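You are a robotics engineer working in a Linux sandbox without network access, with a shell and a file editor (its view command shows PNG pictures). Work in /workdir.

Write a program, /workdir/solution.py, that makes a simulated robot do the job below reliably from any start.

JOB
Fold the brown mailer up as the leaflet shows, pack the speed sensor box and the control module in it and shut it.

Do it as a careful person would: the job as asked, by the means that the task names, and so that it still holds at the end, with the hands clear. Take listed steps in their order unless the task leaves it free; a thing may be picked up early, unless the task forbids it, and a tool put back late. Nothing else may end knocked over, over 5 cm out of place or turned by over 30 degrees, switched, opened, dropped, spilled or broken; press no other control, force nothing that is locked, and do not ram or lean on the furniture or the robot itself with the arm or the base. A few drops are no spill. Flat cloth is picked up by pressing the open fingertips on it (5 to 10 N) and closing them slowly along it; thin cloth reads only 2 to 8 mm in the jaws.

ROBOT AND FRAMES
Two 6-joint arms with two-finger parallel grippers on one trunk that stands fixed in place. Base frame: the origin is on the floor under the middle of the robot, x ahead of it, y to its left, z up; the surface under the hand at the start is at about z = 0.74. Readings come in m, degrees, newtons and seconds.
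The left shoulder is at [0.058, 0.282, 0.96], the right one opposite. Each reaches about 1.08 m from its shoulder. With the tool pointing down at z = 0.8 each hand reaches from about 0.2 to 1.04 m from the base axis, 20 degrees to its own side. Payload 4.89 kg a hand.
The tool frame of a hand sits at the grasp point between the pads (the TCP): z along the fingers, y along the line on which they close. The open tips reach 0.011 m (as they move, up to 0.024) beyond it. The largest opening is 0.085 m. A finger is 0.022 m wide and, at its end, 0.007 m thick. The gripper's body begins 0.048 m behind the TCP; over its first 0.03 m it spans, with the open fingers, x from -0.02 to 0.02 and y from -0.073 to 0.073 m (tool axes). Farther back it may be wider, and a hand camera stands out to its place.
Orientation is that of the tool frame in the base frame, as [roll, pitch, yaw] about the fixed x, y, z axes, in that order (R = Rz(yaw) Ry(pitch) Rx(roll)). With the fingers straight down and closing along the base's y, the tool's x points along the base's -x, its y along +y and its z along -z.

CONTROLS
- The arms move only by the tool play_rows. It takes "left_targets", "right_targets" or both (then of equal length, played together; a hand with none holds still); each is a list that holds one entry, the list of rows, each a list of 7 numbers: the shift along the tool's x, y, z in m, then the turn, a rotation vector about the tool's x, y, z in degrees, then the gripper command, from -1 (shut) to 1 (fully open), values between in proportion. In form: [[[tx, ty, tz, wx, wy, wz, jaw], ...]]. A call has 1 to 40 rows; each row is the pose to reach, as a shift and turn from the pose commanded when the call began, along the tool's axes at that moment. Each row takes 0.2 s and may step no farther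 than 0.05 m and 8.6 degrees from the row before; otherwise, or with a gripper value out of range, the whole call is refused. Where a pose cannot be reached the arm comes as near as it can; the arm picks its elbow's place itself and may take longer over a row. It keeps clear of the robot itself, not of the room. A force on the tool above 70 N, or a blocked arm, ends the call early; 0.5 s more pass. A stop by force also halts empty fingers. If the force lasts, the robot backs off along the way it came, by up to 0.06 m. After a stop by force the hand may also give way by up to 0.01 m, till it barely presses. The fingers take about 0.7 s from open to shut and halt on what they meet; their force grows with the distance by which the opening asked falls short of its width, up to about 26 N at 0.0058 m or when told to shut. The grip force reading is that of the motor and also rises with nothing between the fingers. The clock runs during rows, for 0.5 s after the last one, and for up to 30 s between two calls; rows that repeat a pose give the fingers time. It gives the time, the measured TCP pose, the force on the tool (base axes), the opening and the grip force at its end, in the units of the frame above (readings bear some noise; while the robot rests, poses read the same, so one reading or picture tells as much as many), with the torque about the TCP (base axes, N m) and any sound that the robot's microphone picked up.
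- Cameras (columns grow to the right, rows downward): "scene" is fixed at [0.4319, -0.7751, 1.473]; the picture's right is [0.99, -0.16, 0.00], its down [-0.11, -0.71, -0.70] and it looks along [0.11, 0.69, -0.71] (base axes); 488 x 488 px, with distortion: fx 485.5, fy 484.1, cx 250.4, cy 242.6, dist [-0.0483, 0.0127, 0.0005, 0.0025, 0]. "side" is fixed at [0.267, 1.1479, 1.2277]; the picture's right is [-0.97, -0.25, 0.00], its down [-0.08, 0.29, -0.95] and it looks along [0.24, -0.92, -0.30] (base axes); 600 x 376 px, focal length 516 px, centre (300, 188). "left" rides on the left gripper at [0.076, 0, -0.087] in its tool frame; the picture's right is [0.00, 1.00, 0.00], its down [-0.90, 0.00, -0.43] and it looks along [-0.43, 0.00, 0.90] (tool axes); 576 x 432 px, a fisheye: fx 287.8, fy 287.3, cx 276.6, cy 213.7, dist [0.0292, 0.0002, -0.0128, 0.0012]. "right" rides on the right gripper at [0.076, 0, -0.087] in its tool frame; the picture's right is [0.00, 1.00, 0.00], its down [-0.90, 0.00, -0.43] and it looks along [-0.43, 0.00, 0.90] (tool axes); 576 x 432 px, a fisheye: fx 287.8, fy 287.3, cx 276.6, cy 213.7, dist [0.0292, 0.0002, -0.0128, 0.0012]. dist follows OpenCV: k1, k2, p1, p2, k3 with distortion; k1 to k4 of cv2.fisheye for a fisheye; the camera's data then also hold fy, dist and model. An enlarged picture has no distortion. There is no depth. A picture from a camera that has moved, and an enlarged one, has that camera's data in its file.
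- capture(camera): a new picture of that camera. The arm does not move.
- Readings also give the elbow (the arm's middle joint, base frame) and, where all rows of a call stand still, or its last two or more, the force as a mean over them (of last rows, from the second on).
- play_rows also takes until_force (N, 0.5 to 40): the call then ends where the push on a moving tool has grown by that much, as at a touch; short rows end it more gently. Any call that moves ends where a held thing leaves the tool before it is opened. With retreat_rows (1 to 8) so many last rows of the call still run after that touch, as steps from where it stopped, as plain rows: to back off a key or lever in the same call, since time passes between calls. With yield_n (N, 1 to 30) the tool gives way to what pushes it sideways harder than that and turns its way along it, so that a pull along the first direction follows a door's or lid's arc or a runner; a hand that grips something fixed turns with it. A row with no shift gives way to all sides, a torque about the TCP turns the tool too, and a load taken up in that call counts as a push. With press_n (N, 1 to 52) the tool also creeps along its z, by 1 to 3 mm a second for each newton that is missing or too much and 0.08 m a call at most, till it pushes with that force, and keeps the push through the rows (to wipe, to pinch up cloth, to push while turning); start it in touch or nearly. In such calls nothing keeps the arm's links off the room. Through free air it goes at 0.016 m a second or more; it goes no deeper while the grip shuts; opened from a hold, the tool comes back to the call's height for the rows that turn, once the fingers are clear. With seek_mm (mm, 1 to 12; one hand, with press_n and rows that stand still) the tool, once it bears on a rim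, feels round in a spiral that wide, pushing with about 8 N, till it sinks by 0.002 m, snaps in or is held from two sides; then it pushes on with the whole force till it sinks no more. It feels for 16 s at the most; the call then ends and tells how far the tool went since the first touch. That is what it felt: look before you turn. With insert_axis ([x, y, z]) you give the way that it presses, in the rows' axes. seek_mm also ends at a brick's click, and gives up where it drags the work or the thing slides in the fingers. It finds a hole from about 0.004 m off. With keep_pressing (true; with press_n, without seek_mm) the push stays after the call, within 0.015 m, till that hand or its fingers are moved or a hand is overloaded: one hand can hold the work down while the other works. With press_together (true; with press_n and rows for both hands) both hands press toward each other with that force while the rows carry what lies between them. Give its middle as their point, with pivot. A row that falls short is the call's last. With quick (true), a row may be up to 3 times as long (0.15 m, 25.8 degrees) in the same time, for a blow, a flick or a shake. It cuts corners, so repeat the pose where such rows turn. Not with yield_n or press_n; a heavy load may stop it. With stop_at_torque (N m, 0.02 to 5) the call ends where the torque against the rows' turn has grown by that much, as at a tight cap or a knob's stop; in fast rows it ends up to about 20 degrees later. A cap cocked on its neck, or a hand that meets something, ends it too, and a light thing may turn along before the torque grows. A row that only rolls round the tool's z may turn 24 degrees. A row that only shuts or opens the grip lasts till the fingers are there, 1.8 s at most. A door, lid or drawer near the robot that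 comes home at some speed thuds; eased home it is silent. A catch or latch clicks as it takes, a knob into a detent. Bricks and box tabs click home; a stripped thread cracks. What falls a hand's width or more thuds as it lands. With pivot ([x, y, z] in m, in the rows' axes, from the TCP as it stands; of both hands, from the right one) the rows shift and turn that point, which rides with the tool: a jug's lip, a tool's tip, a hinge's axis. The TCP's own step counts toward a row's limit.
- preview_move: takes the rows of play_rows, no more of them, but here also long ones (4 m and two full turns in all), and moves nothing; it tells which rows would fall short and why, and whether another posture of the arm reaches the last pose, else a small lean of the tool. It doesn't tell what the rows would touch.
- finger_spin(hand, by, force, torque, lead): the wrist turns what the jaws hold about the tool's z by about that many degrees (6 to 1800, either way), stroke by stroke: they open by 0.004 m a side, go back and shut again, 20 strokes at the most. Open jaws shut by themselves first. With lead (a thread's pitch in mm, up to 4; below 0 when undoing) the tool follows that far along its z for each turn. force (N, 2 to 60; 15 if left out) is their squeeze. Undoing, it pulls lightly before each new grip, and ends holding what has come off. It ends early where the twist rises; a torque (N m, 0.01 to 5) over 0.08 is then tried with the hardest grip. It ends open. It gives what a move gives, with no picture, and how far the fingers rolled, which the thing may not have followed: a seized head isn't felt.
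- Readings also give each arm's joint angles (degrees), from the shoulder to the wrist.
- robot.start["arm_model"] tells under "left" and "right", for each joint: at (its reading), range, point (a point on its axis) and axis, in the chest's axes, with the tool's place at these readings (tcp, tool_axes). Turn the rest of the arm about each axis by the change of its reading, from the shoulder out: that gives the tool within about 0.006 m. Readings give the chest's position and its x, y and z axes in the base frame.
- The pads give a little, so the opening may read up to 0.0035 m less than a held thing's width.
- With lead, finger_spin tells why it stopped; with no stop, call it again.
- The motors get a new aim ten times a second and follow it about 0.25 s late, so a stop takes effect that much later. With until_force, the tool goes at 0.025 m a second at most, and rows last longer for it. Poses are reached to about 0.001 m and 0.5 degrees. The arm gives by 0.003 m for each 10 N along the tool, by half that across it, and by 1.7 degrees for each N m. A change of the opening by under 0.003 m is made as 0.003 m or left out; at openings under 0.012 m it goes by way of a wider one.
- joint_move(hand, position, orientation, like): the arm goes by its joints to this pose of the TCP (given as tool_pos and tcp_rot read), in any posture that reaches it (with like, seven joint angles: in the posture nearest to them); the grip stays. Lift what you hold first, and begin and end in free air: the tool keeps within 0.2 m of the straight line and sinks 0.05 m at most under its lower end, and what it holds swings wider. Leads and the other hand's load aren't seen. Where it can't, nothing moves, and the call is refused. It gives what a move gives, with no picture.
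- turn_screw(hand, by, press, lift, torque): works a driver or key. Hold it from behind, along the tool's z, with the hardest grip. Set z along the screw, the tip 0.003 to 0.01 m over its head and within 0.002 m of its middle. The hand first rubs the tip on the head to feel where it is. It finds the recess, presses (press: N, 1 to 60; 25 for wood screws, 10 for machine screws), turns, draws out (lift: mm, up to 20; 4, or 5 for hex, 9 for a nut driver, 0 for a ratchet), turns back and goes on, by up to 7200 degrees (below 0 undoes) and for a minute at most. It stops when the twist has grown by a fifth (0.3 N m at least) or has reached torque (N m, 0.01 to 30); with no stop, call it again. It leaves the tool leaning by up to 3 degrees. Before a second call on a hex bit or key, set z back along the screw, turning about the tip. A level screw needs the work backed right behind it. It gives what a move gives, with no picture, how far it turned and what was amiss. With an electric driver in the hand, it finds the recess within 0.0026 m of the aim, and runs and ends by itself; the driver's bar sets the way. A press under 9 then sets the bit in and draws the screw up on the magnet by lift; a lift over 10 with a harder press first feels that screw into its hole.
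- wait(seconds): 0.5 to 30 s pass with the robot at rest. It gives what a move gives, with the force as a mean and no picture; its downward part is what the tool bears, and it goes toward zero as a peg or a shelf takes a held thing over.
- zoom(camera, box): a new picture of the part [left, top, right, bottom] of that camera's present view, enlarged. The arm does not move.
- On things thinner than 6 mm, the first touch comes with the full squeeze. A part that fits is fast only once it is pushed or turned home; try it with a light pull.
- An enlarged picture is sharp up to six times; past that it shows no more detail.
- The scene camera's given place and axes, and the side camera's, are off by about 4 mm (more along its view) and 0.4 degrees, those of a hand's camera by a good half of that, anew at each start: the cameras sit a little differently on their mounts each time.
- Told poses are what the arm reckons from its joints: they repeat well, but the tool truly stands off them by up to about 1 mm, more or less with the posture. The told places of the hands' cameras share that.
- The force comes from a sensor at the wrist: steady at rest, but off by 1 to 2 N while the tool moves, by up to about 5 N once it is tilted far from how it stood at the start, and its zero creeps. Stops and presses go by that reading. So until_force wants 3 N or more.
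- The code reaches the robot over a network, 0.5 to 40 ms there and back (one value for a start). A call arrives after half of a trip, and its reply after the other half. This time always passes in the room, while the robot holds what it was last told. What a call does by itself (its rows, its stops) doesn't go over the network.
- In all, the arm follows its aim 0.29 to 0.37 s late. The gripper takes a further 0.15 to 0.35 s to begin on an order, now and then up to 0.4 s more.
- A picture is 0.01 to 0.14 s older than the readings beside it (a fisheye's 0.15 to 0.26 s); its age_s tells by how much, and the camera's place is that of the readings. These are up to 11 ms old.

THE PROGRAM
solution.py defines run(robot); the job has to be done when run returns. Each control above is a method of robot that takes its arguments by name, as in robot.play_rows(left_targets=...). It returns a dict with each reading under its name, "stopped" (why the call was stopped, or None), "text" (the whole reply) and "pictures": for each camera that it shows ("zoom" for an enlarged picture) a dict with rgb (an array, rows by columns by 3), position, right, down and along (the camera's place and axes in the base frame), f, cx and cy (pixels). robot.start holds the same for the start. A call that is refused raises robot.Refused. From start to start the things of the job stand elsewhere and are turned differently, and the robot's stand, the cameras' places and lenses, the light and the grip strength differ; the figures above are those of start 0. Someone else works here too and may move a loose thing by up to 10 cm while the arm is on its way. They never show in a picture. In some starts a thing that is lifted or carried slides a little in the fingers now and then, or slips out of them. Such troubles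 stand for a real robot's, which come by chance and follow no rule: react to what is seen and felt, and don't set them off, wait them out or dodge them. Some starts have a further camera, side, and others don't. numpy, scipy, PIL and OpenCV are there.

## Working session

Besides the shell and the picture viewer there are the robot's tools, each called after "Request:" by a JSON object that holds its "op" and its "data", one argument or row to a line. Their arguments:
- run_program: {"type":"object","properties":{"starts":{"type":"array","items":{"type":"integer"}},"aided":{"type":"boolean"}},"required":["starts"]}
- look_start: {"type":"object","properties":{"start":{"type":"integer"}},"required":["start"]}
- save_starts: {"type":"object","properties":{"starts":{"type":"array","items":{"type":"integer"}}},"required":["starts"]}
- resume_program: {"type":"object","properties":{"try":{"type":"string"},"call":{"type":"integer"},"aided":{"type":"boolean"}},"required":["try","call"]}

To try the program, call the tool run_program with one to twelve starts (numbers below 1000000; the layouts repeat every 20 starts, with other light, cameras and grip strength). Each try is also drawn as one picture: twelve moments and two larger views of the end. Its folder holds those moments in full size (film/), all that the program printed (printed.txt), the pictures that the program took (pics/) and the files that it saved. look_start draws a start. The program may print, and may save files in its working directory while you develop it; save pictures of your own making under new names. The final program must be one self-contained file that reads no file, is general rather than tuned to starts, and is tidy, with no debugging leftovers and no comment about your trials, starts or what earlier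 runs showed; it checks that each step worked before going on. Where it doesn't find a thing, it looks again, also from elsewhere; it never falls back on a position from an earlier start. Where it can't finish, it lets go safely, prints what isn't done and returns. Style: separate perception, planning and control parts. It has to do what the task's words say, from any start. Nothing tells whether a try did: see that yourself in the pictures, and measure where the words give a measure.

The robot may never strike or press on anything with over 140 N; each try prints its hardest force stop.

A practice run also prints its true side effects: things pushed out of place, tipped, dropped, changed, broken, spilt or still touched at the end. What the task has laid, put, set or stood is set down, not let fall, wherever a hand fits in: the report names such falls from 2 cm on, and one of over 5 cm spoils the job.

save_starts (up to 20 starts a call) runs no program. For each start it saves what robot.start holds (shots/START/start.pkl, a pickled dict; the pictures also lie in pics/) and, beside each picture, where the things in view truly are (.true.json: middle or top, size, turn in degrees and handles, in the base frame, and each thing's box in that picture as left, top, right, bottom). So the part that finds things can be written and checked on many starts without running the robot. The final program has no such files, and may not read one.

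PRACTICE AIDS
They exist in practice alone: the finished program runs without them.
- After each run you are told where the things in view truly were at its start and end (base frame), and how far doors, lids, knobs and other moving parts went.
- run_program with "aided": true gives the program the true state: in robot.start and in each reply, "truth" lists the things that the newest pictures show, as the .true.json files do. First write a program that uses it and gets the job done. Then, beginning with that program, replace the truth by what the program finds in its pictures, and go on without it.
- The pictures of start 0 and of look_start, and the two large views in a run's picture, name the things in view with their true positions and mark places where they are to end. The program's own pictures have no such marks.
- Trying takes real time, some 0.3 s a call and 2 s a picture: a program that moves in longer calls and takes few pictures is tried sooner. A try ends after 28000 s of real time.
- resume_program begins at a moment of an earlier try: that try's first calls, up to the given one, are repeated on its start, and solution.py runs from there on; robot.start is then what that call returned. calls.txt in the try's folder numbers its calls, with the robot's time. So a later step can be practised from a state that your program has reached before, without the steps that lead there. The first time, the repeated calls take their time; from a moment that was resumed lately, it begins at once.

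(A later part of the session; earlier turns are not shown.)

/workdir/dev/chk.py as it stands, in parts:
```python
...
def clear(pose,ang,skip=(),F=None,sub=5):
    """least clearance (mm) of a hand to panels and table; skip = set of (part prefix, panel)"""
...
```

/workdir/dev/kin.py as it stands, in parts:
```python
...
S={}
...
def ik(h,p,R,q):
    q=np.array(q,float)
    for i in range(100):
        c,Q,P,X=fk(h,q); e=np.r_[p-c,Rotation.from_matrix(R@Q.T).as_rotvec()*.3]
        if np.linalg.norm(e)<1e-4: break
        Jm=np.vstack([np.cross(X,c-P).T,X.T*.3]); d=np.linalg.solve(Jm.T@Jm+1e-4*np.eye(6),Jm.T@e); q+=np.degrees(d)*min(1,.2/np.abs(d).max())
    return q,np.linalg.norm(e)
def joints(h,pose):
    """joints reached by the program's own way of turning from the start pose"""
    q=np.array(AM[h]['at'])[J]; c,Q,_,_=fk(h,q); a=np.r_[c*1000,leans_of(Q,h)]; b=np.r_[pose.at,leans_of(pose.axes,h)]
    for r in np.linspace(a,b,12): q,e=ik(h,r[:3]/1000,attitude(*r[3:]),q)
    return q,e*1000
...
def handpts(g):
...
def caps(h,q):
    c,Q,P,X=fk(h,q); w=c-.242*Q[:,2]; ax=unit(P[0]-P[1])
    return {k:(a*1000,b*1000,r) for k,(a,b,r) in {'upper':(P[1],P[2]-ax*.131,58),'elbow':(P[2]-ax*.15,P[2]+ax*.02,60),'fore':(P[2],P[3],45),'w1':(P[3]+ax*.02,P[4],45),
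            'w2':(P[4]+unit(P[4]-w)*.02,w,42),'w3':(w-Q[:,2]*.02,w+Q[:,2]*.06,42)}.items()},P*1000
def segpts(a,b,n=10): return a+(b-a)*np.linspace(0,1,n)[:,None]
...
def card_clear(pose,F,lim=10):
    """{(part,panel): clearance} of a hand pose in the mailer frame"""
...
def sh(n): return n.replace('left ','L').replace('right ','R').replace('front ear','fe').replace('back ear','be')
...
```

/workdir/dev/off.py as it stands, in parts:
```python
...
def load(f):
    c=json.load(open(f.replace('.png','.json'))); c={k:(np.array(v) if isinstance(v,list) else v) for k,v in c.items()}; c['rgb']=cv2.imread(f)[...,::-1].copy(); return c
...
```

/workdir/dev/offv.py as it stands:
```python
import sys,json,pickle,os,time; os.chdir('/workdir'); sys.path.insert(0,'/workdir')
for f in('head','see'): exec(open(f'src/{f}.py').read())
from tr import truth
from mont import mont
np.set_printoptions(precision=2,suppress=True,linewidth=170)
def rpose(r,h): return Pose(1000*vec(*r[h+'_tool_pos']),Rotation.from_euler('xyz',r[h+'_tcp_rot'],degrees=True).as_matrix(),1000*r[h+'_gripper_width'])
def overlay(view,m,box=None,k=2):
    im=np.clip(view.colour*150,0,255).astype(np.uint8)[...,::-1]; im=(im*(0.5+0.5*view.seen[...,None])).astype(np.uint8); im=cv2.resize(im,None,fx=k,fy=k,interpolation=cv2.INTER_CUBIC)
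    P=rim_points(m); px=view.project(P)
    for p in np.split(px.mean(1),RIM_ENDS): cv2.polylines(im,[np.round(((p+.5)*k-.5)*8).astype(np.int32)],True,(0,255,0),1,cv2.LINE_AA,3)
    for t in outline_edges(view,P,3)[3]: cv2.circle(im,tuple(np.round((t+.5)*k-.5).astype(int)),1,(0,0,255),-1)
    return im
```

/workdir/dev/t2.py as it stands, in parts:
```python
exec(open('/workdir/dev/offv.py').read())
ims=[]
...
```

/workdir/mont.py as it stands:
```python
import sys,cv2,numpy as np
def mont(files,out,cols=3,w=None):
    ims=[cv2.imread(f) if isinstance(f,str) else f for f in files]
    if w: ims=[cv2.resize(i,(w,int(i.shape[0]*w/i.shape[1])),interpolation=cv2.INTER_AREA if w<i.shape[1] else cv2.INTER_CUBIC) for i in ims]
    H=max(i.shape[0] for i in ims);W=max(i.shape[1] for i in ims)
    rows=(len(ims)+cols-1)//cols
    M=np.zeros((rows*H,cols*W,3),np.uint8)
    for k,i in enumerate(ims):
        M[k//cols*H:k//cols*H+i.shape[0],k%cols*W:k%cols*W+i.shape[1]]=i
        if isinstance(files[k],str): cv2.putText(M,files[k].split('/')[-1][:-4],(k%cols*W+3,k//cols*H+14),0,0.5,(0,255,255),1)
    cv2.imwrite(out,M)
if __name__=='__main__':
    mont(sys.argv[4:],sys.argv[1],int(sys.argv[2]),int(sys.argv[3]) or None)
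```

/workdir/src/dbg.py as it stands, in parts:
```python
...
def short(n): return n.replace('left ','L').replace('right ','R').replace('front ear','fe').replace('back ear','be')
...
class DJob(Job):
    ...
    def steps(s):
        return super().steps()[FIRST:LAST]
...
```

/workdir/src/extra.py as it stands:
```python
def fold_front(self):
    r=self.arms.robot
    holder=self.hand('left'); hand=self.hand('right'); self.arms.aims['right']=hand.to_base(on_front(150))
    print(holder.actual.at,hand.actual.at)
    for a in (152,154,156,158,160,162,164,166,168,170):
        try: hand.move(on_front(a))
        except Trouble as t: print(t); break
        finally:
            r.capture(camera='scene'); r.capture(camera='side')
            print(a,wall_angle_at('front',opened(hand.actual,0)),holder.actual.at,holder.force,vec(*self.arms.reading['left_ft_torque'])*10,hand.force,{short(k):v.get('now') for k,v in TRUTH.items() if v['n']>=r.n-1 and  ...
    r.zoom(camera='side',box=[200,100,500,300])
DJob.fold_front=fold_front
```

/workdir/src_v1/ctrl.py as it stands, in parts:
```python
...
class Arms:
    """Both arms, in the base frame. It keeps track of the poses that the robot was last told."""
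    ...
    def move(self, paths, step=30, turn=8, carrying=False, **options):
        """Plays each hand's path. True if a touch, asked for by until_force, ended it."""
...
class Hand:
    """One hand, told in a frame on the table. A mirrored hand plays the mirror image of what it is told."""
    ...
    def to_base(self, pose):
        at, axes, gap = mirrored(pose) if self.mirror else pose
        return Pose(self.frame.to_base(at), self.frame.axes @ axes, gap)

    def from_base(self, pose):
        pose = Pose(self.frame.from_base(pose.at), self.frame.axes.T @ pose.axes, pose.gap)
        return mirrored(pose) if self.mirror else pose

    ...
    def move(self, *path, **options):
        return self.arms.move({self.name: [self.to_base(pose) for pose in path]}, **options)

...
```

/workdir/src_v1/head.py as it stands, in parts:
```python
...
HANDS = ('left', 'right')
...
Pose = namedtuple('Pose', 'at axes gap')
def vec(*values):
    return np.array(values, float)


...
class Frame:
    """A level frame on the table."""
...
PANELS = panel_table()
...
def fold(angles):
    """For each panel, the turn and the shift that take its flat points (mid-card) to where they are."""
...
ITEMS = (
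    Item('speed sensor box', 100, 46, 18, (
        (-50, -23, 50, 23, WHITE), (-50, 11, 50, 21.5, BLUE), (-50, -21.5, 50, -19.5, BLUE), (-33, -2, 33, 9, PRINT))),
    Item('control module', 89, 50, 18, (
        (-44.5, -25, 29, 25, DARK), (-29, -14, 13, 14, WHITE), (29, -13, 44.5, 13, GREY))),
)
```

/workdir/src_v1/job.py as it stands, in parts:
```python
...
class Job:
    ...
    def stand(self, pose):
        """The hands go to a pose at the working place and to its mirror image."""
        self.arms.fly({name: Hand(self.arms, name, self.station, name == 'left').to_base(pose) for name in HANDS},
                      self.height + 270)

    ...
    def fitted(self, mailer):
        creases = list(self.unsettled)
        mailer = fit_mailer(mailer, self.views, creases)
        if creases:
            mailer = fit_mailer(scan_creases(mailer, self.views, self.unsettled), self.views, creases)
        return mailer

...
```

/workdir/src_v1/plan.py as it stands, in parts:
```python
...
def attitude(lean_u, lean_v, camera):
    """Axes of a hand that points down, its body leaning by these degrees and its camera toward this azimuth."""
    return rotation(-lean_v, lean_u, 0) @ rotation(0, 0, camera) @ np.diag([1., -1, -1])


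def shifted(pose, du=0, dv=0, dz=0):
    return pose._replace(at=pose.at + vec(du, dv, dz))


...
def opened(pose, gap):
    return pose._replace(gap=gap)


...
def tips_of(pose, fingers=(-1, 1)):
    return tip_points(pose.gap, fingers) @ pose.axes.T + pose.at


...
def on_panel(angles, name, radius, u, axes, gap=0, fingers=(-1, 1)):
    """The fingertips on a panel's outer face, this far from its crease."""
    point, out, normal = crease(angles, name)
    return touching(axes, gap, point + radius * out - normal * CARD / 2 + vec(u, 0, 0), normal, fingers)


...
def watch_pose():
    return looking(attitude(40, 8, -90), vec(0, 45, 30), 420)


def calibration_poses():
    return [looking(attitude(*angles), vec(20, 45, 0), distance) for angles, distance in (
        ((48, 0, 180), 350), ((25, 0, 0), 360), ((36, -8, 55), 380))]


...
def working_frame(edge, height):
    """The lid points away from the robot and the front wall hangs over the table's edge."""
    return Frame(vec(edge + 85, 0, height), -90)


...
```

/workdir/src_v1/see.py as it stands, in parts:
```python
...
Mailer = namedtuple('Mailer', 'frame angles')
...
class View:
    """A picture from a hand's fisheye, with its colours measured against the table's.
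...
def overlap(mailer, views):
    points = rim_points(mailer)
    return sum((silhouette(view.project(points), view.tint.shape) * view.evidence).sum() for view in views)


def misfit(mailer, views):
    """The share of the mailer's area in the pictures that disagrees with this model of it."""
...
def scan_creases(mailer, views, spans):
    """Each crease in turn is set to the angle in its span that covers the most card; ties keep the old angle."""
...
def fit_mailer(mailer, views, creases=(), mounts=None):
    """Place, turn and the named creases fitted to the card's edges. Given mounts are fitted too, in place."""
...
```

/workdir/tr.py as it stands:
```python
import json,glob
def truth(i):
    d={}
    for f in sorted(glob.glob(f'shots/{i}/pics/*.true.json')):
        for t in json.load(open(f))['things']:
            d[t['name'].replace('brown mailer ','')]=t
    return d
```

Request:
{"op": "resume_program", "data": {
  "try": "040_start3",
  "call": 155,
  "aided": true
}}

```text
start 3: the program ran to its end; ended at 292 s after 31 calls; force stops 0; side effects: wj mailer is still touched; wj mailer front is still touched; picture: runs/042_start3/film.png
truly, at the start (base frame, m): brown mailer middle [0.479, -0.133, 0.741], turned -9.0 degrees; speed sensor box middle [0.424, 0.299, 0.749], turned 138.0 degrees; brown mailer inside top [0.479, -0.129, 0.743], turned -9.0 degrees; control module middle [0.499, -0.314, 0.749], turned 153.0 degrees; brown mailer tuck flap middle [0.517, 0.101, 0.741], turned to -0.0 degrees (shut 90.0, open 0.0); brown mailer lid middle [0.504, 0.026, 0.741], turned to -0.0 degrees (shut 90.0, open 0.0); brown mailer right lid wing middle [0.602, 0.01, 0.741], turned to 0.0 degrees (shut 90.0, open 0.0);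 brown mailer left lid wing middle [0.407, 0.042, 0.741], turned to 0.0 degrees (shut 90.0, open 0.0); brown mailer back wall middle [0.492, -0.053, 0.741], turned to -0.0 degrees (shut 90.0, open 0.0); brown mailer right back ear middle [0.598, -0.071, 0.741], turned to 0.0 degrees (shut 90.0, open 0.0); brown mailer left back ear middle [0.385, -0.037, 0.741], turned to 0.0 degrees (shut 90.0, open 0.0); brown mailer right front ear middle [0.572, -0.23, 0.741], turned to -0.0 degrees (shut 90.0, open 0.0); crew four box middle [0.99, -0.5, 0.82], turned -82.0 degrees; brown mailer front wall middle [0.466, -0.214, 0.741], turned to 0.0 degrees (shut 90.0, open 0.0); brown mailer right inner wall middle [0.661, -0.163, 0.741], turned to -0.0 degrees (shut 90.0, open 0.0); brown mailer right wall top middle [0.629, -0.158, 0.741], turned to -0.0 degrees (shut 90.0, open 0.0)
truly, at the end (base frame, m): brown mailer middle [0.399, -0.003, 0.741], turned -85.0 degrees; speed sensor box middle [0.451, 0.383, 0.749], turned 138.0 degrees; brown mailer inside top [0.403, -0.003, 0.743], turned -85.0 degrees; control module middle [0.447, -0.412, 0.749], turned 154.0 degrees; brown mailer front wall middle [0.376, -0.005, 0.752], turned to 159.8 degrees (shut 90.0, open 0.0); brown mailer right front ear middle [0.375, -0.097, 0.772], turned to -73.4 degrees (shut 90.0, open 0.0); brown mailer back wall middle [0.47, 0.003, 0.764], turned to 48.8 degrees (shut 90.0, open 0.0); brown mailer left back ear middle [0.46, 0.11, 0.763], turned to 0.1 degrees (shut 90.0, open 0.0); brown mailer left front ear middle [0.36, 0.085, 0.772], turned to -73.4 degrees (shut 90.0, open 0.0); brown mailer left outer wall middle [0.389, 0.115, 0.742], turned to 0.1 degrees (shut 90.0,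 open 0.0); brown mailer right outer wall middle [0.409, -0.121, 0.742], turned to 0.1 degrees (shut 90.0, open 0.0); brown mailer left wall top middle [0.387, 0.148, 0.742], turned to 0.0 degrees (shut 90.0, open 0.0); brown mailer right back ear middle [0.478, -0.104, 0.763], turned to 0.1 degrees (shut 90.0, open 0.0); brown mailer right wall top middle [0.412, -0.154, 0.742], turned to 0.0 degrees (shut 90.0, open 0.0); brown mailer left lid wing middle [0.514, 0.106, 0.825], turned to 0.1 degrees (shut 90.0, open 0.0); brown mailer lid middle [0.522, 0.007, 0.825], turned to 0.9 degrees (shut 90.0, open 0.0)
truly, parts that move: brown mailer tuck flap turns from 90 (shut) to 0 (open) degrees: -0 at the start, -0 to 58.9 on the way, 35.6 at the end; brown mailer lid turns from 90 (shut) to 0 (open) degrees: -0 at the start, -0 to 10.1 on the way, 0.9 at the end; brown mailer right lid wing turns from 90 (shut) to 0 (open) degrees: 0 at the start, 0 to 0.1 on the way, 0.1 at the end; brown mailer left lid wing turns from 90 (shut) to 0 (open) degrees: 0 at the start, 0 to 0.1 on the way, 0.1 at the end; brown mailer back wall turns from 90 (shut) to 0 (open) degrees: -0 at the start, -0 to 105.6 on the way, 48.8 at the end; brown mailer right back ear turns from 90 (shut) to 0 (open) degrees: 0 at the start, 0 to 0.1 on the way, 0.1 at the end; brown mailer left back ear turns from 90 (shut) to 0 (open) degrees: 0 at the start, 0 to 0.1 on the way, 0.1 at the end; brown mailer right front ear turns from 90 (shut) to 0 (open) degrees: -0 at the start, -73.4 to -0 on the way, -73.4 at the end
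[51.3 30.9 24.5] [ 44.8 -27.9  50.7]
152 147.5 [51.3 30.9 24.5] [ 2.4 -2.1 44.8] [-7.3  3.1 -1.3] [-0.7 -9.2  7.6] {'front': 147.0, 'Rfe': -27.9, 'Louter': 0.0, 'Lfe': -27.9}
154 149.5 [51.3 31.2 24.5] [ 2.3 -1.8 44.2] [-7.7  2.4 -0.5] [ -0.3 -12.7   6.9] {'front': 148.4, 'Rfe': -32.2, 'Louter': 0.0, 'Lfe': -32.2}
156 152.0 [51.7 31.4 24.6] [ 3.7 -0.5 44. ] [-7.9  2.4 -1.2] [ -0.6 -10.6   6.9] {'front': 150.2, 'Rfe': -40.1, 'Louter': 0.1, 'Lfe': -40.1}
158 154.5 [51.7 31.7 24.6] [ 3.1  0.3 44.1] [-7.4  2.2 -0.6] [ -0.7 -11.8   4.6] {'front': 152.3, 'Rfe': -48.2, 'Louter': 0.1, 'Lfe': -48.2}
160 156.5 [51.5 32.5 24.6] [ 2.6  1.2 43.5] [-7.6  1.6 -0.1] [ -1.5 -12.4   3.8] {'front': 153.6, 'Rfe': -53.0, 'Louter': 0.1, 'Lfe': -53.0}
162 158.5 [51.5 32.6 24.6] [ 2.3  1.3 44.4] [-7.3  1.9 -0.4] [-0.6 -8.3  6.3] {'front': 155.2, 'Rfe': -58.4, 'Louter': 0.1, 'Lfe': -58.4}
164 159.5 [51.5 32.6 24.6] [ 2.4  1.6 44.1] [-7.1  1.7 -0.4] [ 0.8 -8.9  7.5] {'front': 156.2, 'Rfe': -62.0, 'Louter': 0.1, 'Lfe': -62.0}
166 161.5 [51.5 32.6 24.6] [ 2.5  2.2 43.9] [-7.2  2.  -0.9] [  0.7 -10.    9.9] {'front': 158.2, 'Rfe': -68.1, 'Louter': 0.1, 'Lfe': -68.1}
168 162.0 [51.5 32.6 24.6] [ 2.6  1.7 44.2] [-7.4  1.5 -0.7] [ 0.9 -9.6 12.3] {'front': 159.0, 'Rfe': -70.8, 'Louter': 0.1, 'Lfe': -70.8}
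170 163.0 [51.5 32.6 24.6] [ 2.9  2.2 43.8] [-7.9  1.9 -1.1] [ 0.5 -9.6 15.7] {'front': 159.8, 'Rfe': -73.3, 'Louter': 0.1, 'Lfe': -73.3}
7 fold the front wall up t=292 F=45
The mailer is folded, packed and shut.
```

```bash
cd /workdir && rm src/extra.py
cat > dev/dry.py <<'E'
exec(open('/workdir/dev/kin.py').read())
ROWS=[]; CUR={}
class FArms(Arms):
    def __init__(s,aims): s.aims=dict(aims); s.clicks=0; s.mounts={}; s.flying=False
    def sensed(s,h): return s.aims[h]
    def force(s,h): return vec(0,0,0)
    def play(s,batch,options):
        for i in range(len(next(iter(batch.values())))):
            for h in batch: s.aims[h]=batch[h][i]
            ROWS.append((CUR['k'],s.flying,dict(s.aims),list(batch),CUR['job'].mailer.frame,dict(CUR['job'].mailer.angles)))
    def fly(s,*a,**k):
        s.flying=True; super().fly(*a,**k); s.flying=False
def fpress(s,pose,force): s.move(shifted(pose,dz=8),step=15); s.move(pose); return 0
def fclose(s,gap=0): s.move(opened(s.aim,gap)); return gap+5 if gap else 3
Hand.press=fpress; Hand.close=fclose
def find_item(item,views,near,*a): return CUR['job'].places[item]
Arms.view=lambda s,h:None
class FJob(Job):
    def look(s,expected=None):
        s.mailer=Mailer(s.mailer.frame,{**s.mailer.angles,**(expected or {})}); s.stand(watch_pose()); return s.mailer.angles
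    def confirm(s,*a): pass
    def settle(s,*a): pass
    def calibrate(s):
        for p in (*calibration_poses(),watch_pose()): s.stand(p)
def dry(edge,du=0,dv=0,yaw=0,items=((140,385,0),(140,-385,90)),steps_=None,card=False,leaf=420):
    ROWS.clear(); j=FJob.__new__(FJob); CUR['job']=j; j.height=740; j.edge=edge; j.station=working_frame(edge,740)
    j.mailer=Mailer(Frame(j.station.to_base(vec(du,dv,0)),-90+yaw),{}); j.unsettled={}; j.bent={}; j.packed=[]; j.views=[]
    j.places={i:Frame(vec(edge+x,y,758),a) for i,(x,y,a) in zip(ITEMS,items)}
    j.arms=FArms({h:Hand(None,h,j.station,h=='left').to_base(watch_pose()) for h in HANDS}); S=j.steps()
    for k,(what,how,*a) in enumerate(S):
        if k<2: continue
        CUR['k']=k
        try: how(*a)
        except Trouble as t: print('T',k,t)
    Q={h:joints(h,ROWS[0][2][h])[0] for h in HANDS}; W={}; C={h:caps(h,Q[h]) for h in HANDS}
    def rec(k,key,d,lim):
        if d<lim and d<W.setdefault(k,{}).get(key,1e9): W[k][key]=d
    for n,(k,fl,aims,moved,fr,ang) in enumerate(ROWS):
        f='~' if fl else ''
        for h in moved:
            p=aims[h]; Q[h],e=ik(h,p.at/1000,p.axes,Q[h]); q=Q[h]; C[h]=caps(h,q)
            if steps_ and k not in steps_: continue
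            if e>1e-3: rec(k,f+h[0]+'.IK',-e*1000,0); Q[h][2]=20; continue
            rec(k,f+h[0]+'.elbow',q[2],22); rec(k,f+h[0]+'.elbowmax',164-q[2],5); rec(k,f+h[0]+'.j6',175-abs(q[5]),12); rec(k,f+h[0]+'.j5',min(abs(q[4]),170-abs(q[4])),15)
            P=C[h][1]; rec(k,f+h[0]+'.near',np.hypot(*(P[3]-P[0])[:2])+max(0,P[3][2]-1080),180)
            for nm,(a,b,r) in C[h][0].items():
                Sg=segpts(a,b); rec(k,f+f'{h[0]}.{nm}|table',Sg[:,2].min()-740-r,15)
                rec(k,f+f'{h[0]}.{nm}|leaf',np.where(Sg[:,2]<1020+r,(edge+leaf-Sg[:,0])*.808+(Sg[:,2]-740)*.589,1e3).min()-r,25)
                if nm!='upper': rec(k,f+f'{h[0]}.{nm}|beam',np.hypot(np.maximum(Sg[:,0]-170,0),np.maximum(Sg[:,2]-800,0)).min()-r,30)
            B=handpts(int(round(p.gap)))[0][::6]@p.axes.T+p.at
            rec(k,f+h[0]+'.hand|beam',np.hypot(np.maximum(B[:,0]-170,0),np.maximum(B[:,2]-800,0)).min(),25)
            rec(k,f+h[0]+'.hand|leaf',np.where(B[:,2]<1020,(edge+leaf-B[:,0])*.808+(B[:,2]-740)*.589,1e3).min(),25)
            if card and fl:
                for (a,b),d in card_clear(Hand(None,h,fr,False).from_base(p),fold(ang),14).items(): rec(k,f'~{h[0]}.{a}|{sh(b)}',d,14)
        if steps_ and k not in steps_: continue
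        for n1,(a,b,ra) in C['left'][0].items():
            for n2,(c,d,rb) in C['right'][0].items():
                if n1[0]=='w' and n2[0]=='w': rec(k,f+f'l.{n1}|r.{n2}',np.linalg.norm(segpts(a,b,6)[:,None]-segpts(c,d,6),axis=-1).min()-ra-rb,30)
        if card and np.linalg.norm(aims['left'].at-aims['right'].at)<260:
            X={h:handpts(int(round(aims[h].gap)))[0][::3]@aims[h].axes.T+aims[h].at for h in HANDS}
            rec(k,f+'l|r',cKDTree(X['left']).query(X['right'],distance_upper_bound=30)[0].min(),25)
    print(f'edge {edge} du {du} dv {dv} yaw {yaw} rows {len(ROWS)}')
    for k,w in W.items():
        if w: print('  ',k,S[k][0][:24],' '.join(f'{a}:{d:.0f}' for a,d in w.items()))
if __name__=='__main__':
    for a in sys.argv[1:]: eval(f'dry({a})')
E
time python3 dev/dry.py "360,card=True" "260,0,-5" "460,0,12" "260,20,-5,5" "460,20,12,5"
```

```text
edge 360 du 0 dv 0 yaw 0 rows 2120
   4 raise the right inner wa l|r:19
   5 raise the left inner wal l|r:19
   7 fold the front wall up l|r:22
   10 fold the left ears in ~l.pad|Lwing:12 ~l.fback|Lwing:14
   12 roll the left side wall  ~r.coupler|tuck:14
   13 roll the right side wall ~l.coupler|tuck:14
   14 bend the lid back ~l.coupler|tuck:14 ~r.near:178
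   15 pack the speed sensor bo ~l.j6:-18 l.j6:-18
edge 260 du 0 dv -5 yaw 0 rows 2120
   7 fold the front wall up ~r.hand|beam:11 r.hand|beam:5
   8 fold the back wall up ~l.near:147 ~l.elbowmax:5 l.elbowmax:4 l.near:146
   9 fold the right ears in r.near:130 r.elbowmax:3 ~r.elbowmax:5 ~r.near:130
   10 fold the left ears in l.near:130 l.elbowmax:3 ~l.elbowmax:5 ~l.near:130
   12 roll the left side wall  ~l.near:152 l.near:152
   13 roll the right side wall ~r.near:152 r.near:152
   14 bend the lid back ~r.near:61 ~r.elbowmax:-8 r.elbowmax:-4 r.near:89
   15 pack the speed sensor bo ~l.j6:-22 l.j6:-22
edge 460 du 0 dv 12 yaw 0 rows 2120
   3 raise the tuck flap off  ~r.elbow:10 ~r.IK:-11
   8 fold the back wall up ~r.IK:-18 ~r.elbow:14 r.elbow:11 r.IK:-16
   15 pack the speed sensor bo ~l.j6:-16 l.j6:-16
edge 260 du 20 dv -5 yaw 5 rows 2110
   7 fold the front wall up ~r.hand|beam:14 r.hand|beam:7
   8 fold the back wall up ~l.near:127 ~l.elbowmax:1 l.elbowmax:1 l.near:127
   9 fold the right ears in r.near:150 ~r.near:152
   10 fold the left ears in l.near:116 l.elbowmax:0 ~l.elbowmax:2 ~l.near:116
   12 roll the left side wall  ~l.near:112 ~l.elbowmax:1 l.elbowmax:-1 l.near:112
   14 bend the lid back ~r.near:66 ~r.elbowmax:-6 r.elbowmax:-5 r.near:85
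   15 pack the speed sensor bo ~l.j6:-22 l.j6:-22
edge 460 du 20 dv 12 yaw 5 rows 2109
   3 raise the tuck flap off  ~r.elbow:8 ~r.IK:-12
   8 fold the back wall up ~r.IK:-42 r.IK:-30 r.elbow:6 ~r.elbow:15
   15 pack the speed sensor bo ~l.j6:-16 l.j6:-16
real	0m24.672s
user	0m24.748s
sys	0m0.060s
```

```bash
cd /workdir && cat > dev/looks.py <<'E'
exec(open('/workdir/dev/offv.py').read())
for f in('plan','ctrl','job'): exec(open(f'src/{f}.py').read())
import glob
def captures(run):
    """call number -> picture path"""
    calls=[int(l.split()[0]) for l in open(f'runs/{run}/calls.txt') if l.split()[-1]=='capture']
    pics=sorted(p for p in glob.glob(f'runs/{run}/pics/*.png') if not os.path.basename(p).startswith('000') and 'zoom' not in p)
    pics.sort(key=lambda p:int(os.path.basename(p).split('_')[0]))
    return dict(zip(calls[::-1],pics[::-1]))
def load_view(path,poses,mounts):
    d=json.load(open(path[:-4]+'.json')); d['rgb']=cv2.imread(path)[...,::-1].copy(); h=path.split('_')[-1][:-4]
    return View(h,d,{k:Pose(*v) for k,v in poses.items()},mounts[h])
def looks(run):
    C=captures(run)
    for L in pickle.load(open(f'runs/{run}/dbg.pkl','rb'))['log']:
        n=L.get('last',L['n'])
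        L['views']=lambda L=L,n=n:[load_view(C[k],L['poses'],L['mounts']) for k in(n-1,n)]
        L['guess']=Mailer(Frame(*L['mailer'][:2]),{**L['mailer'][2],**(L['expected'] or {})})
        L['true']={k:v['now'] for k,v in L['truth'].items() if 'now' in v and v['n']>n-2 and k in PANELS}
        yield L
def sh(n): return n.replace('left ','L').replace('right ','R').replace('front ear','fe').replace('back ear','be')
def estimate(L):
    j=Job.__new__(Job); j.views=L['views'](); j.unsettled=L['unsettled']; return j.fitted(L['guess']),j.views
E
python3 - <<'E'
exec(open('/workdir/dev/looks.py').read())
L=[l for l in looks('040_start3') if l['n']==204][0]
m,V=estimate(L); print(m.angles,L['true'])
T=Mailer(m.frame,{**m.angles,**L['true']})
ims=[overlay(v,x,k=3)[0:720,450:1290] for x in(m,T) for v in V]
mont(ims,'v/a.png',2); print(misfit(m,V),misfit(T,V),overlap(m,V),overlap(T,V))
E
```

```text
{'tuck': np.float64(28.895336382953648), 'right inner': np.float64(23.559735117857475), 'left inner': np.float64(22.6533473635044), 'back': np.float64(81.49115422332595), 'lid': np.float64(11.33391496039251), 'front': np.float64(72.72788216672207), 'left front ear': np.float64(-16.80780047034778), 'right front ear': np.float64(-16.26732870862784), 'left back ear': np.float64(-15.136138120885313), 'right back ear': np.float64(-18.80827288070476)} {'right front ear': -16.4, 'right outer': 0.2, 'right top': 0.0, 'tuck': 35.4, 'right inner': 24.8, 'right back ear': -25.6, 'lid': -0.1, 'left wing': 0.1, 'right wing': 0.1, 'left back ear': -25.6, 'left top': 1.1, 'left inner': 24.5}
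0.0054805726 0.118679695 43494.94 36385.4
```

View /workdir/v/a.png

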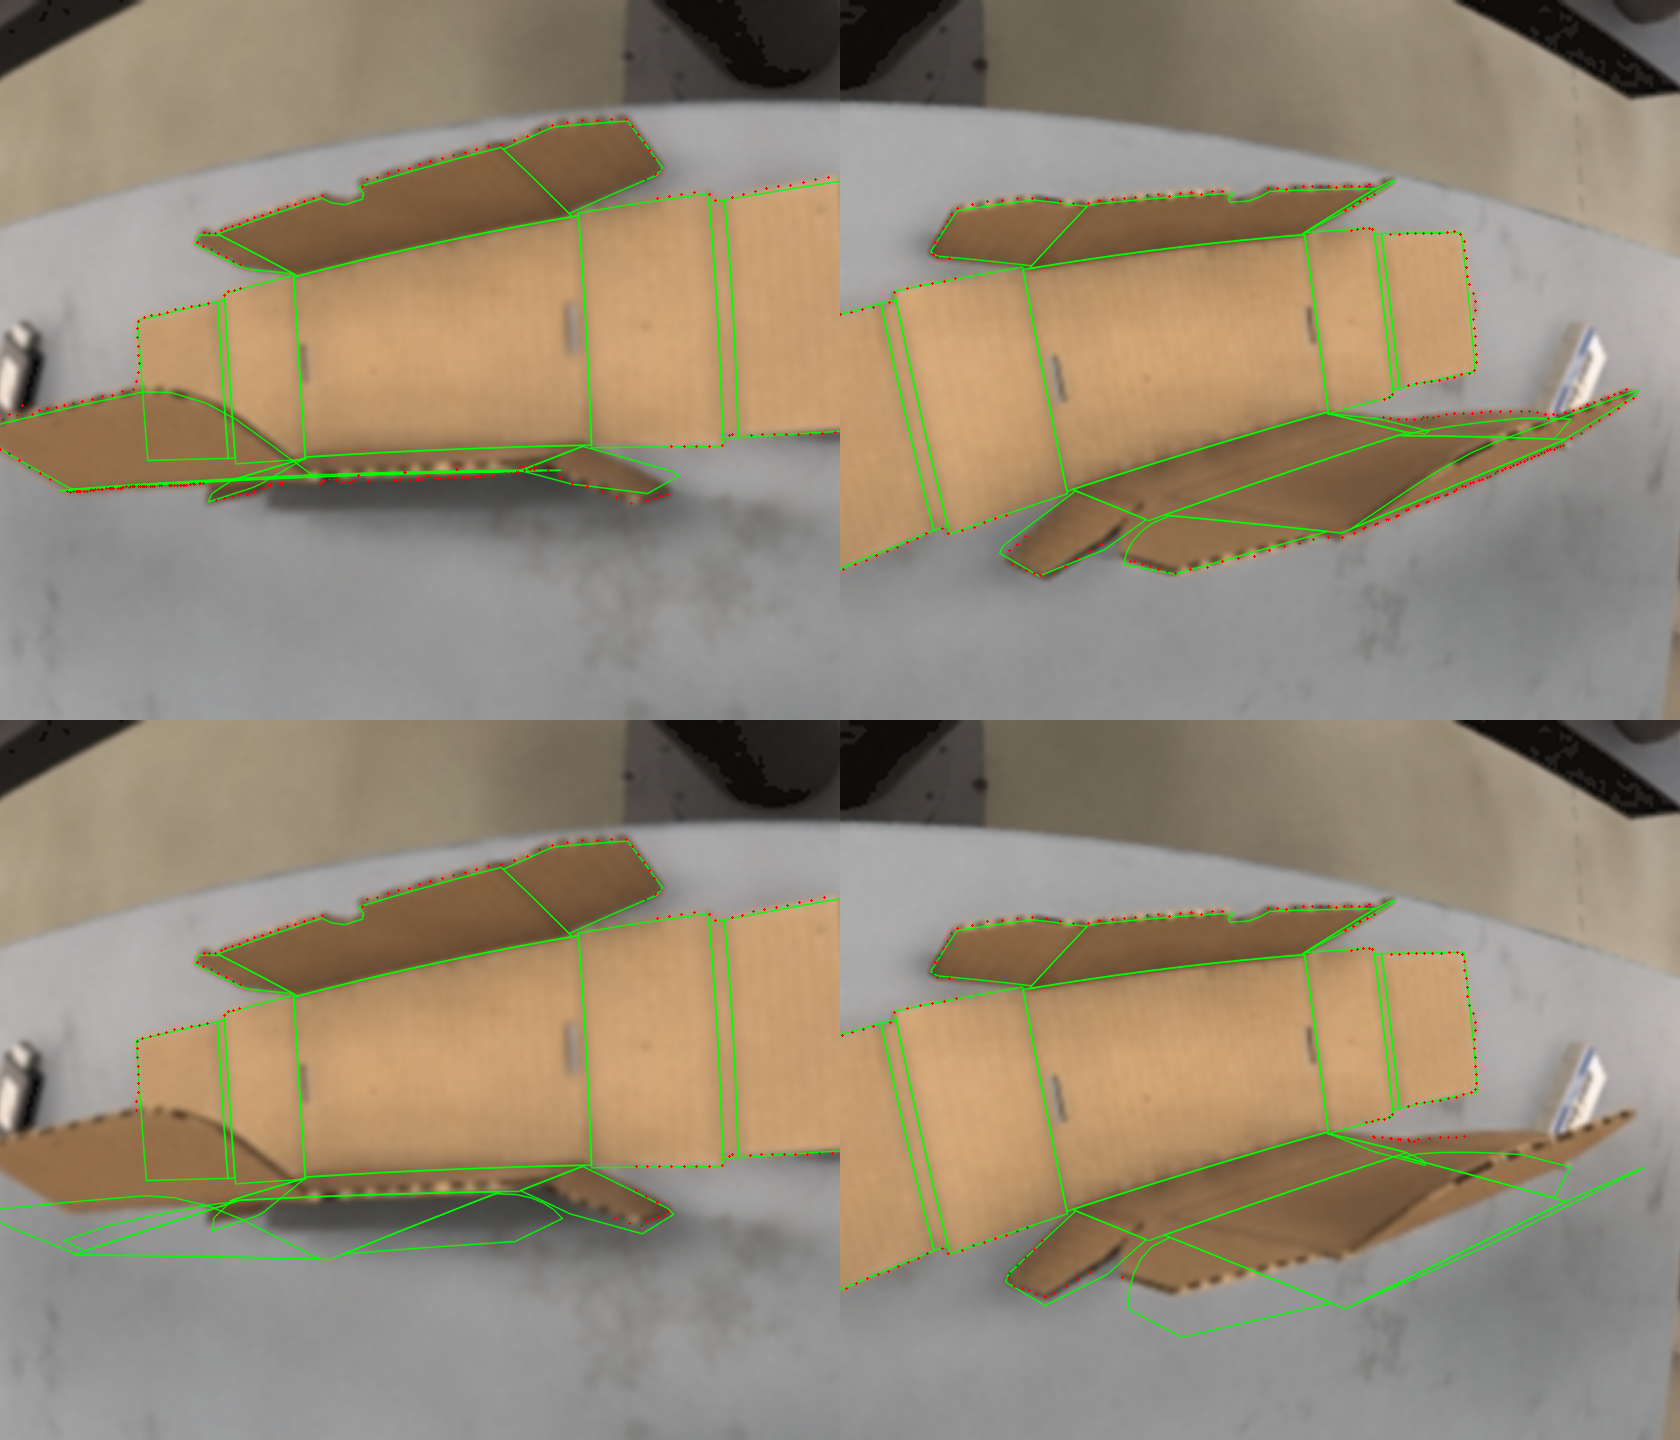

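```bash
cd /workdir && python3 - <<'E'
exec(open('/workdir/dev/looks.py').read())
L=[l for l in looks('040_start3') if l['n']==204][0]
m,V=estimate(L); C=list(L['unsettled'])
def show(t,x): print(t,{sh(k):round(float(x.angles[k]),1) for k in C},round(misfit(x,V),4),round(overlap(x,V)))
show('guess',L['guess']); a=fit_mailer(L['guess'],V,C); show('fit1',a); b=scan_creases(a,V,L['unsettled']); show('scan',b); c=fit_mailer(b,V,C); show('fit2',c)
T=Mailer(m.frame,{**m.angles,**L['true'],'back':88.1}); show('true',T); t=fit_mailer(T,V,C); show('fit from true',t)
ims=[overlay(v,x,k=3)[330:640,450:1290] for x in(T,t) for v in V]
mont(ims,'v/a.png',2)
E
```

```text
guess {'back': 88.0, 'lid': 2.9, 'tuck': 36.0, 'front': 87.6, 'Lbe': -29.0, 'Rbe': -29.0} 0.1297 36183
fit1 {'back': 82.1, 'lid': 10.3, 'tuck': 29.5, 'front': 83.6, 'Lbe': -18.2, 'Rbe': -20.1} 0.0281 41906
scan {'back': 82.1, 'lid': 10.3, 'tuck': 29.5, 'front': 75.0, 'Lbe': -18.2, 'Rbe': -19.2} 0.0044 43565
fit2 {'back': 81.5, 'lid': 11.3, 'tuck': 28.9, 'front': 72.7, 'Lbe': -15.1, 'Rbe': -18.8} 0.0055 43495
true {'back': 88.1, 'lid': -0.1, 'tuck': 35.4, 'front': 72.7, 'Lbe': -25.6, 'Rbe': -25.6} 0.0033 43513
fit from true {'back': 87.4, 'lid': 1.8, 'tuck': 32.6, 'front': 72.7, 'Lbe': -24.1, 'Rbe': -23.3} 0.0029 43887
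```

View /workdir/v/a.png

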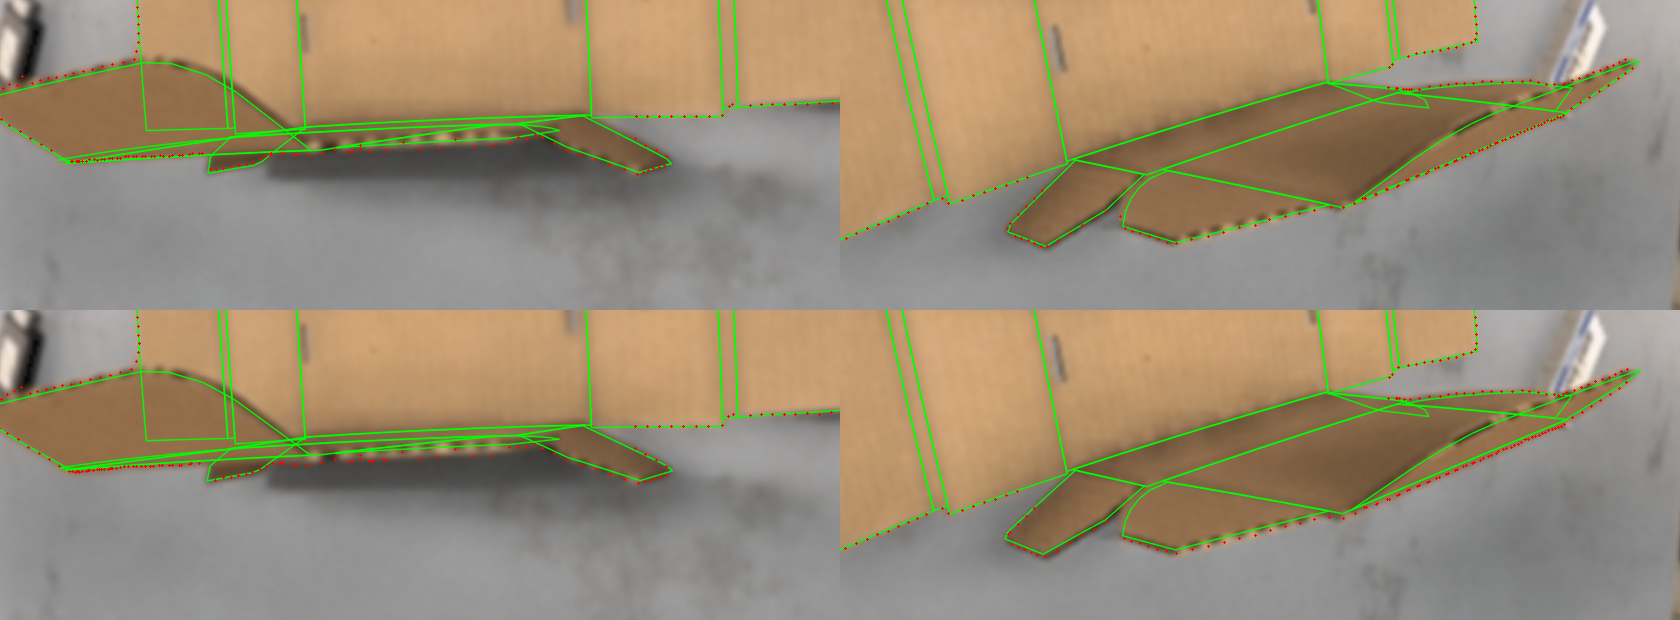

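```bash
cd /workdir && cat > dev/ears.py <<'E'
exec(open('/workdir/dev/kin.py').read())
import itertools
def pose_for(angle,lu,lv,az,wall=85,height=15):
    pose=on_panel({'back':wall,'right back ear':angle},'right back ear',33,0,attitude(lu,lv,az)); return shifted(pose,dz=height-tips_of(pose)[:,2].min())
def score(angle,lu,lv,az):
    p=pose_for(angle,lu,lv,az); best=(14,'')
    for back in(75,91):
        F=fold({'front':90,'back':back,'lid':1,'tuck':35,'right inner':25,'right front ear':-25,'right back ear':max(angle,-27)})
        for (a,b),d in card_clear(p,F,14).items():
            if b=='right back ear':
                if a in('pad','fback'): continue
                d+=8
            if a in('pad','fback') and b in('right outer','base','back','table'): continue
            best=min(best,(d,a+'|'+sh(b)))
    return best
for angle in eval(sys.argv[1]):
    R=sorted((-round(s[0]),lu,abs(lv),lv,az,s[1]) for lu in(25,33,41,49) for lv in(-30,-15,0,15,28) for az in(-180,-150,-120,-90,-60,-30) for s in[score(angle,lu,lv,az)])
    print(angle,[(-r[0],r[1],r[3],r[4]) for r in R[:14]])
E
python3 dev/ears.py "(-50,-20,10,40)" & python3 dev/ears.py "(70,100,130,162)"; wait
```

```text
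-50 [(14, 25, 28, -90), (14, 33, 28, -120), (14, 33, 28, -90), (14, 41, 28, -150), (14, 41, 28, -120), (14, 41, 28, -90), (14, 49, 15, -120), (14, 49, 28, -120), (13, 49, 15, -180), (13, 49, 28, -180), (13, 49, 28, -150), (13, 49, 28, -90), (12, 25, 28, -120), (12, 41, 15, -150)]
-20 [(14, 25, 28, -120), (14, 33, 28, -150), (14, 33, 28, -120), (14, 41, 15, -180), (14, 41, 15, -150), (14, 41, 15, -120), (14, 41, 28, -180), (14, 41, 28, -150), (14, 41, 28, -120), (14, 41, -30, -180), (14, 49, 0, -150), (14, 49, -15, -30), (14, 49, 15, -180), (14, 49, 15, -150)]
10 [(14, 33, 28, -180), (14, 33, 28, -150), (14, 33, -30, -180), (14, 41, 0, -180), (14, 41, 0, -30), (14, 41, -15, -180), (14, 41, -15, -30), (14, 41, 15, -180), (14, 41, 15, -150), (14, 41, 28, -180), (14, 41, 28, -150), (14, 41, 28, -120), (14, 41, -30, -180), (14, 49, 0, -180)]
40 [(14, 25, -30, -90), (14, 25, -30, -30), (14, 33, -15, -180), (14, 33, -15, -30), (14, 33, 28, -150), (14, 33, -30, -180), (14, 33, -30, -30), (14, 41, 0, -180), (14, 41, 0, -30), (14, 41, -15, -180), (14, 41, -15, -60), (14, 41, -15, -30), (14, 41, 15, -180), (14, 41, 15, -150)]
70 [(14, 25, -30, -120), (14, 25, -30, -90), (14, 25, -30, -60), (14, 33, -15, -90), (14, 33, -15, -60), (14, 33, -30, -150), (14, 33, -30, -120), (14, 33, -30, -90), (14, 33, -30, -60), (14, 41, 0, -180), (14, 41, 0, -60), (14, 41, -15, -180), (14, 41, -15, -60), (14, 41, -15, -30)]
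100 [(14, 25, -30, -120), (14, 25, -30, -90), (14, 33, -30, -120), (14, 33, -30, -90), (14, 41, 0, -90), (14, 41, -15, -90), (14, 41, -15, -60), (14, 49, 0, -180), (13, 33, -15, -30), (13, 41, -30, -150), (13, 49, -15, -180), (12, 33, -15, -60), (11, 25, -15, -30), (11, 41, -15, -30)]
130 [(14, 25, -30, -120), (14, 25, -30, -90), (14, 33, -30, -120), (14, 33, -30, -90), (14, 41, -30, -120), (14, 41, -30, -90), (14, 49, -15, -60), (12, 41, -15, -120), (12, 49, -15, -120), (12, 49, -15, -90), (10, 33, -15, -120), (10, 41, -15, -30), (10, 49, 0, -90), (8, 33, -30, -60)]
162 [(14, 25, -30, -120), (14, 25, -30, -90), (14, 33, -30, -120), (14, 33, -30, -90), (14, 41, -30, -120), (12, 41, -30, -90), (10, 49, -30, -120), (9, 25, -30, -60), (8, 49, -30, -60), (6, 33, -30, -60), (5, 41, -30, -60), (4, 49, -30, -90), (1, 49, -30, -150), (-1, 41, -15, -30)]
```

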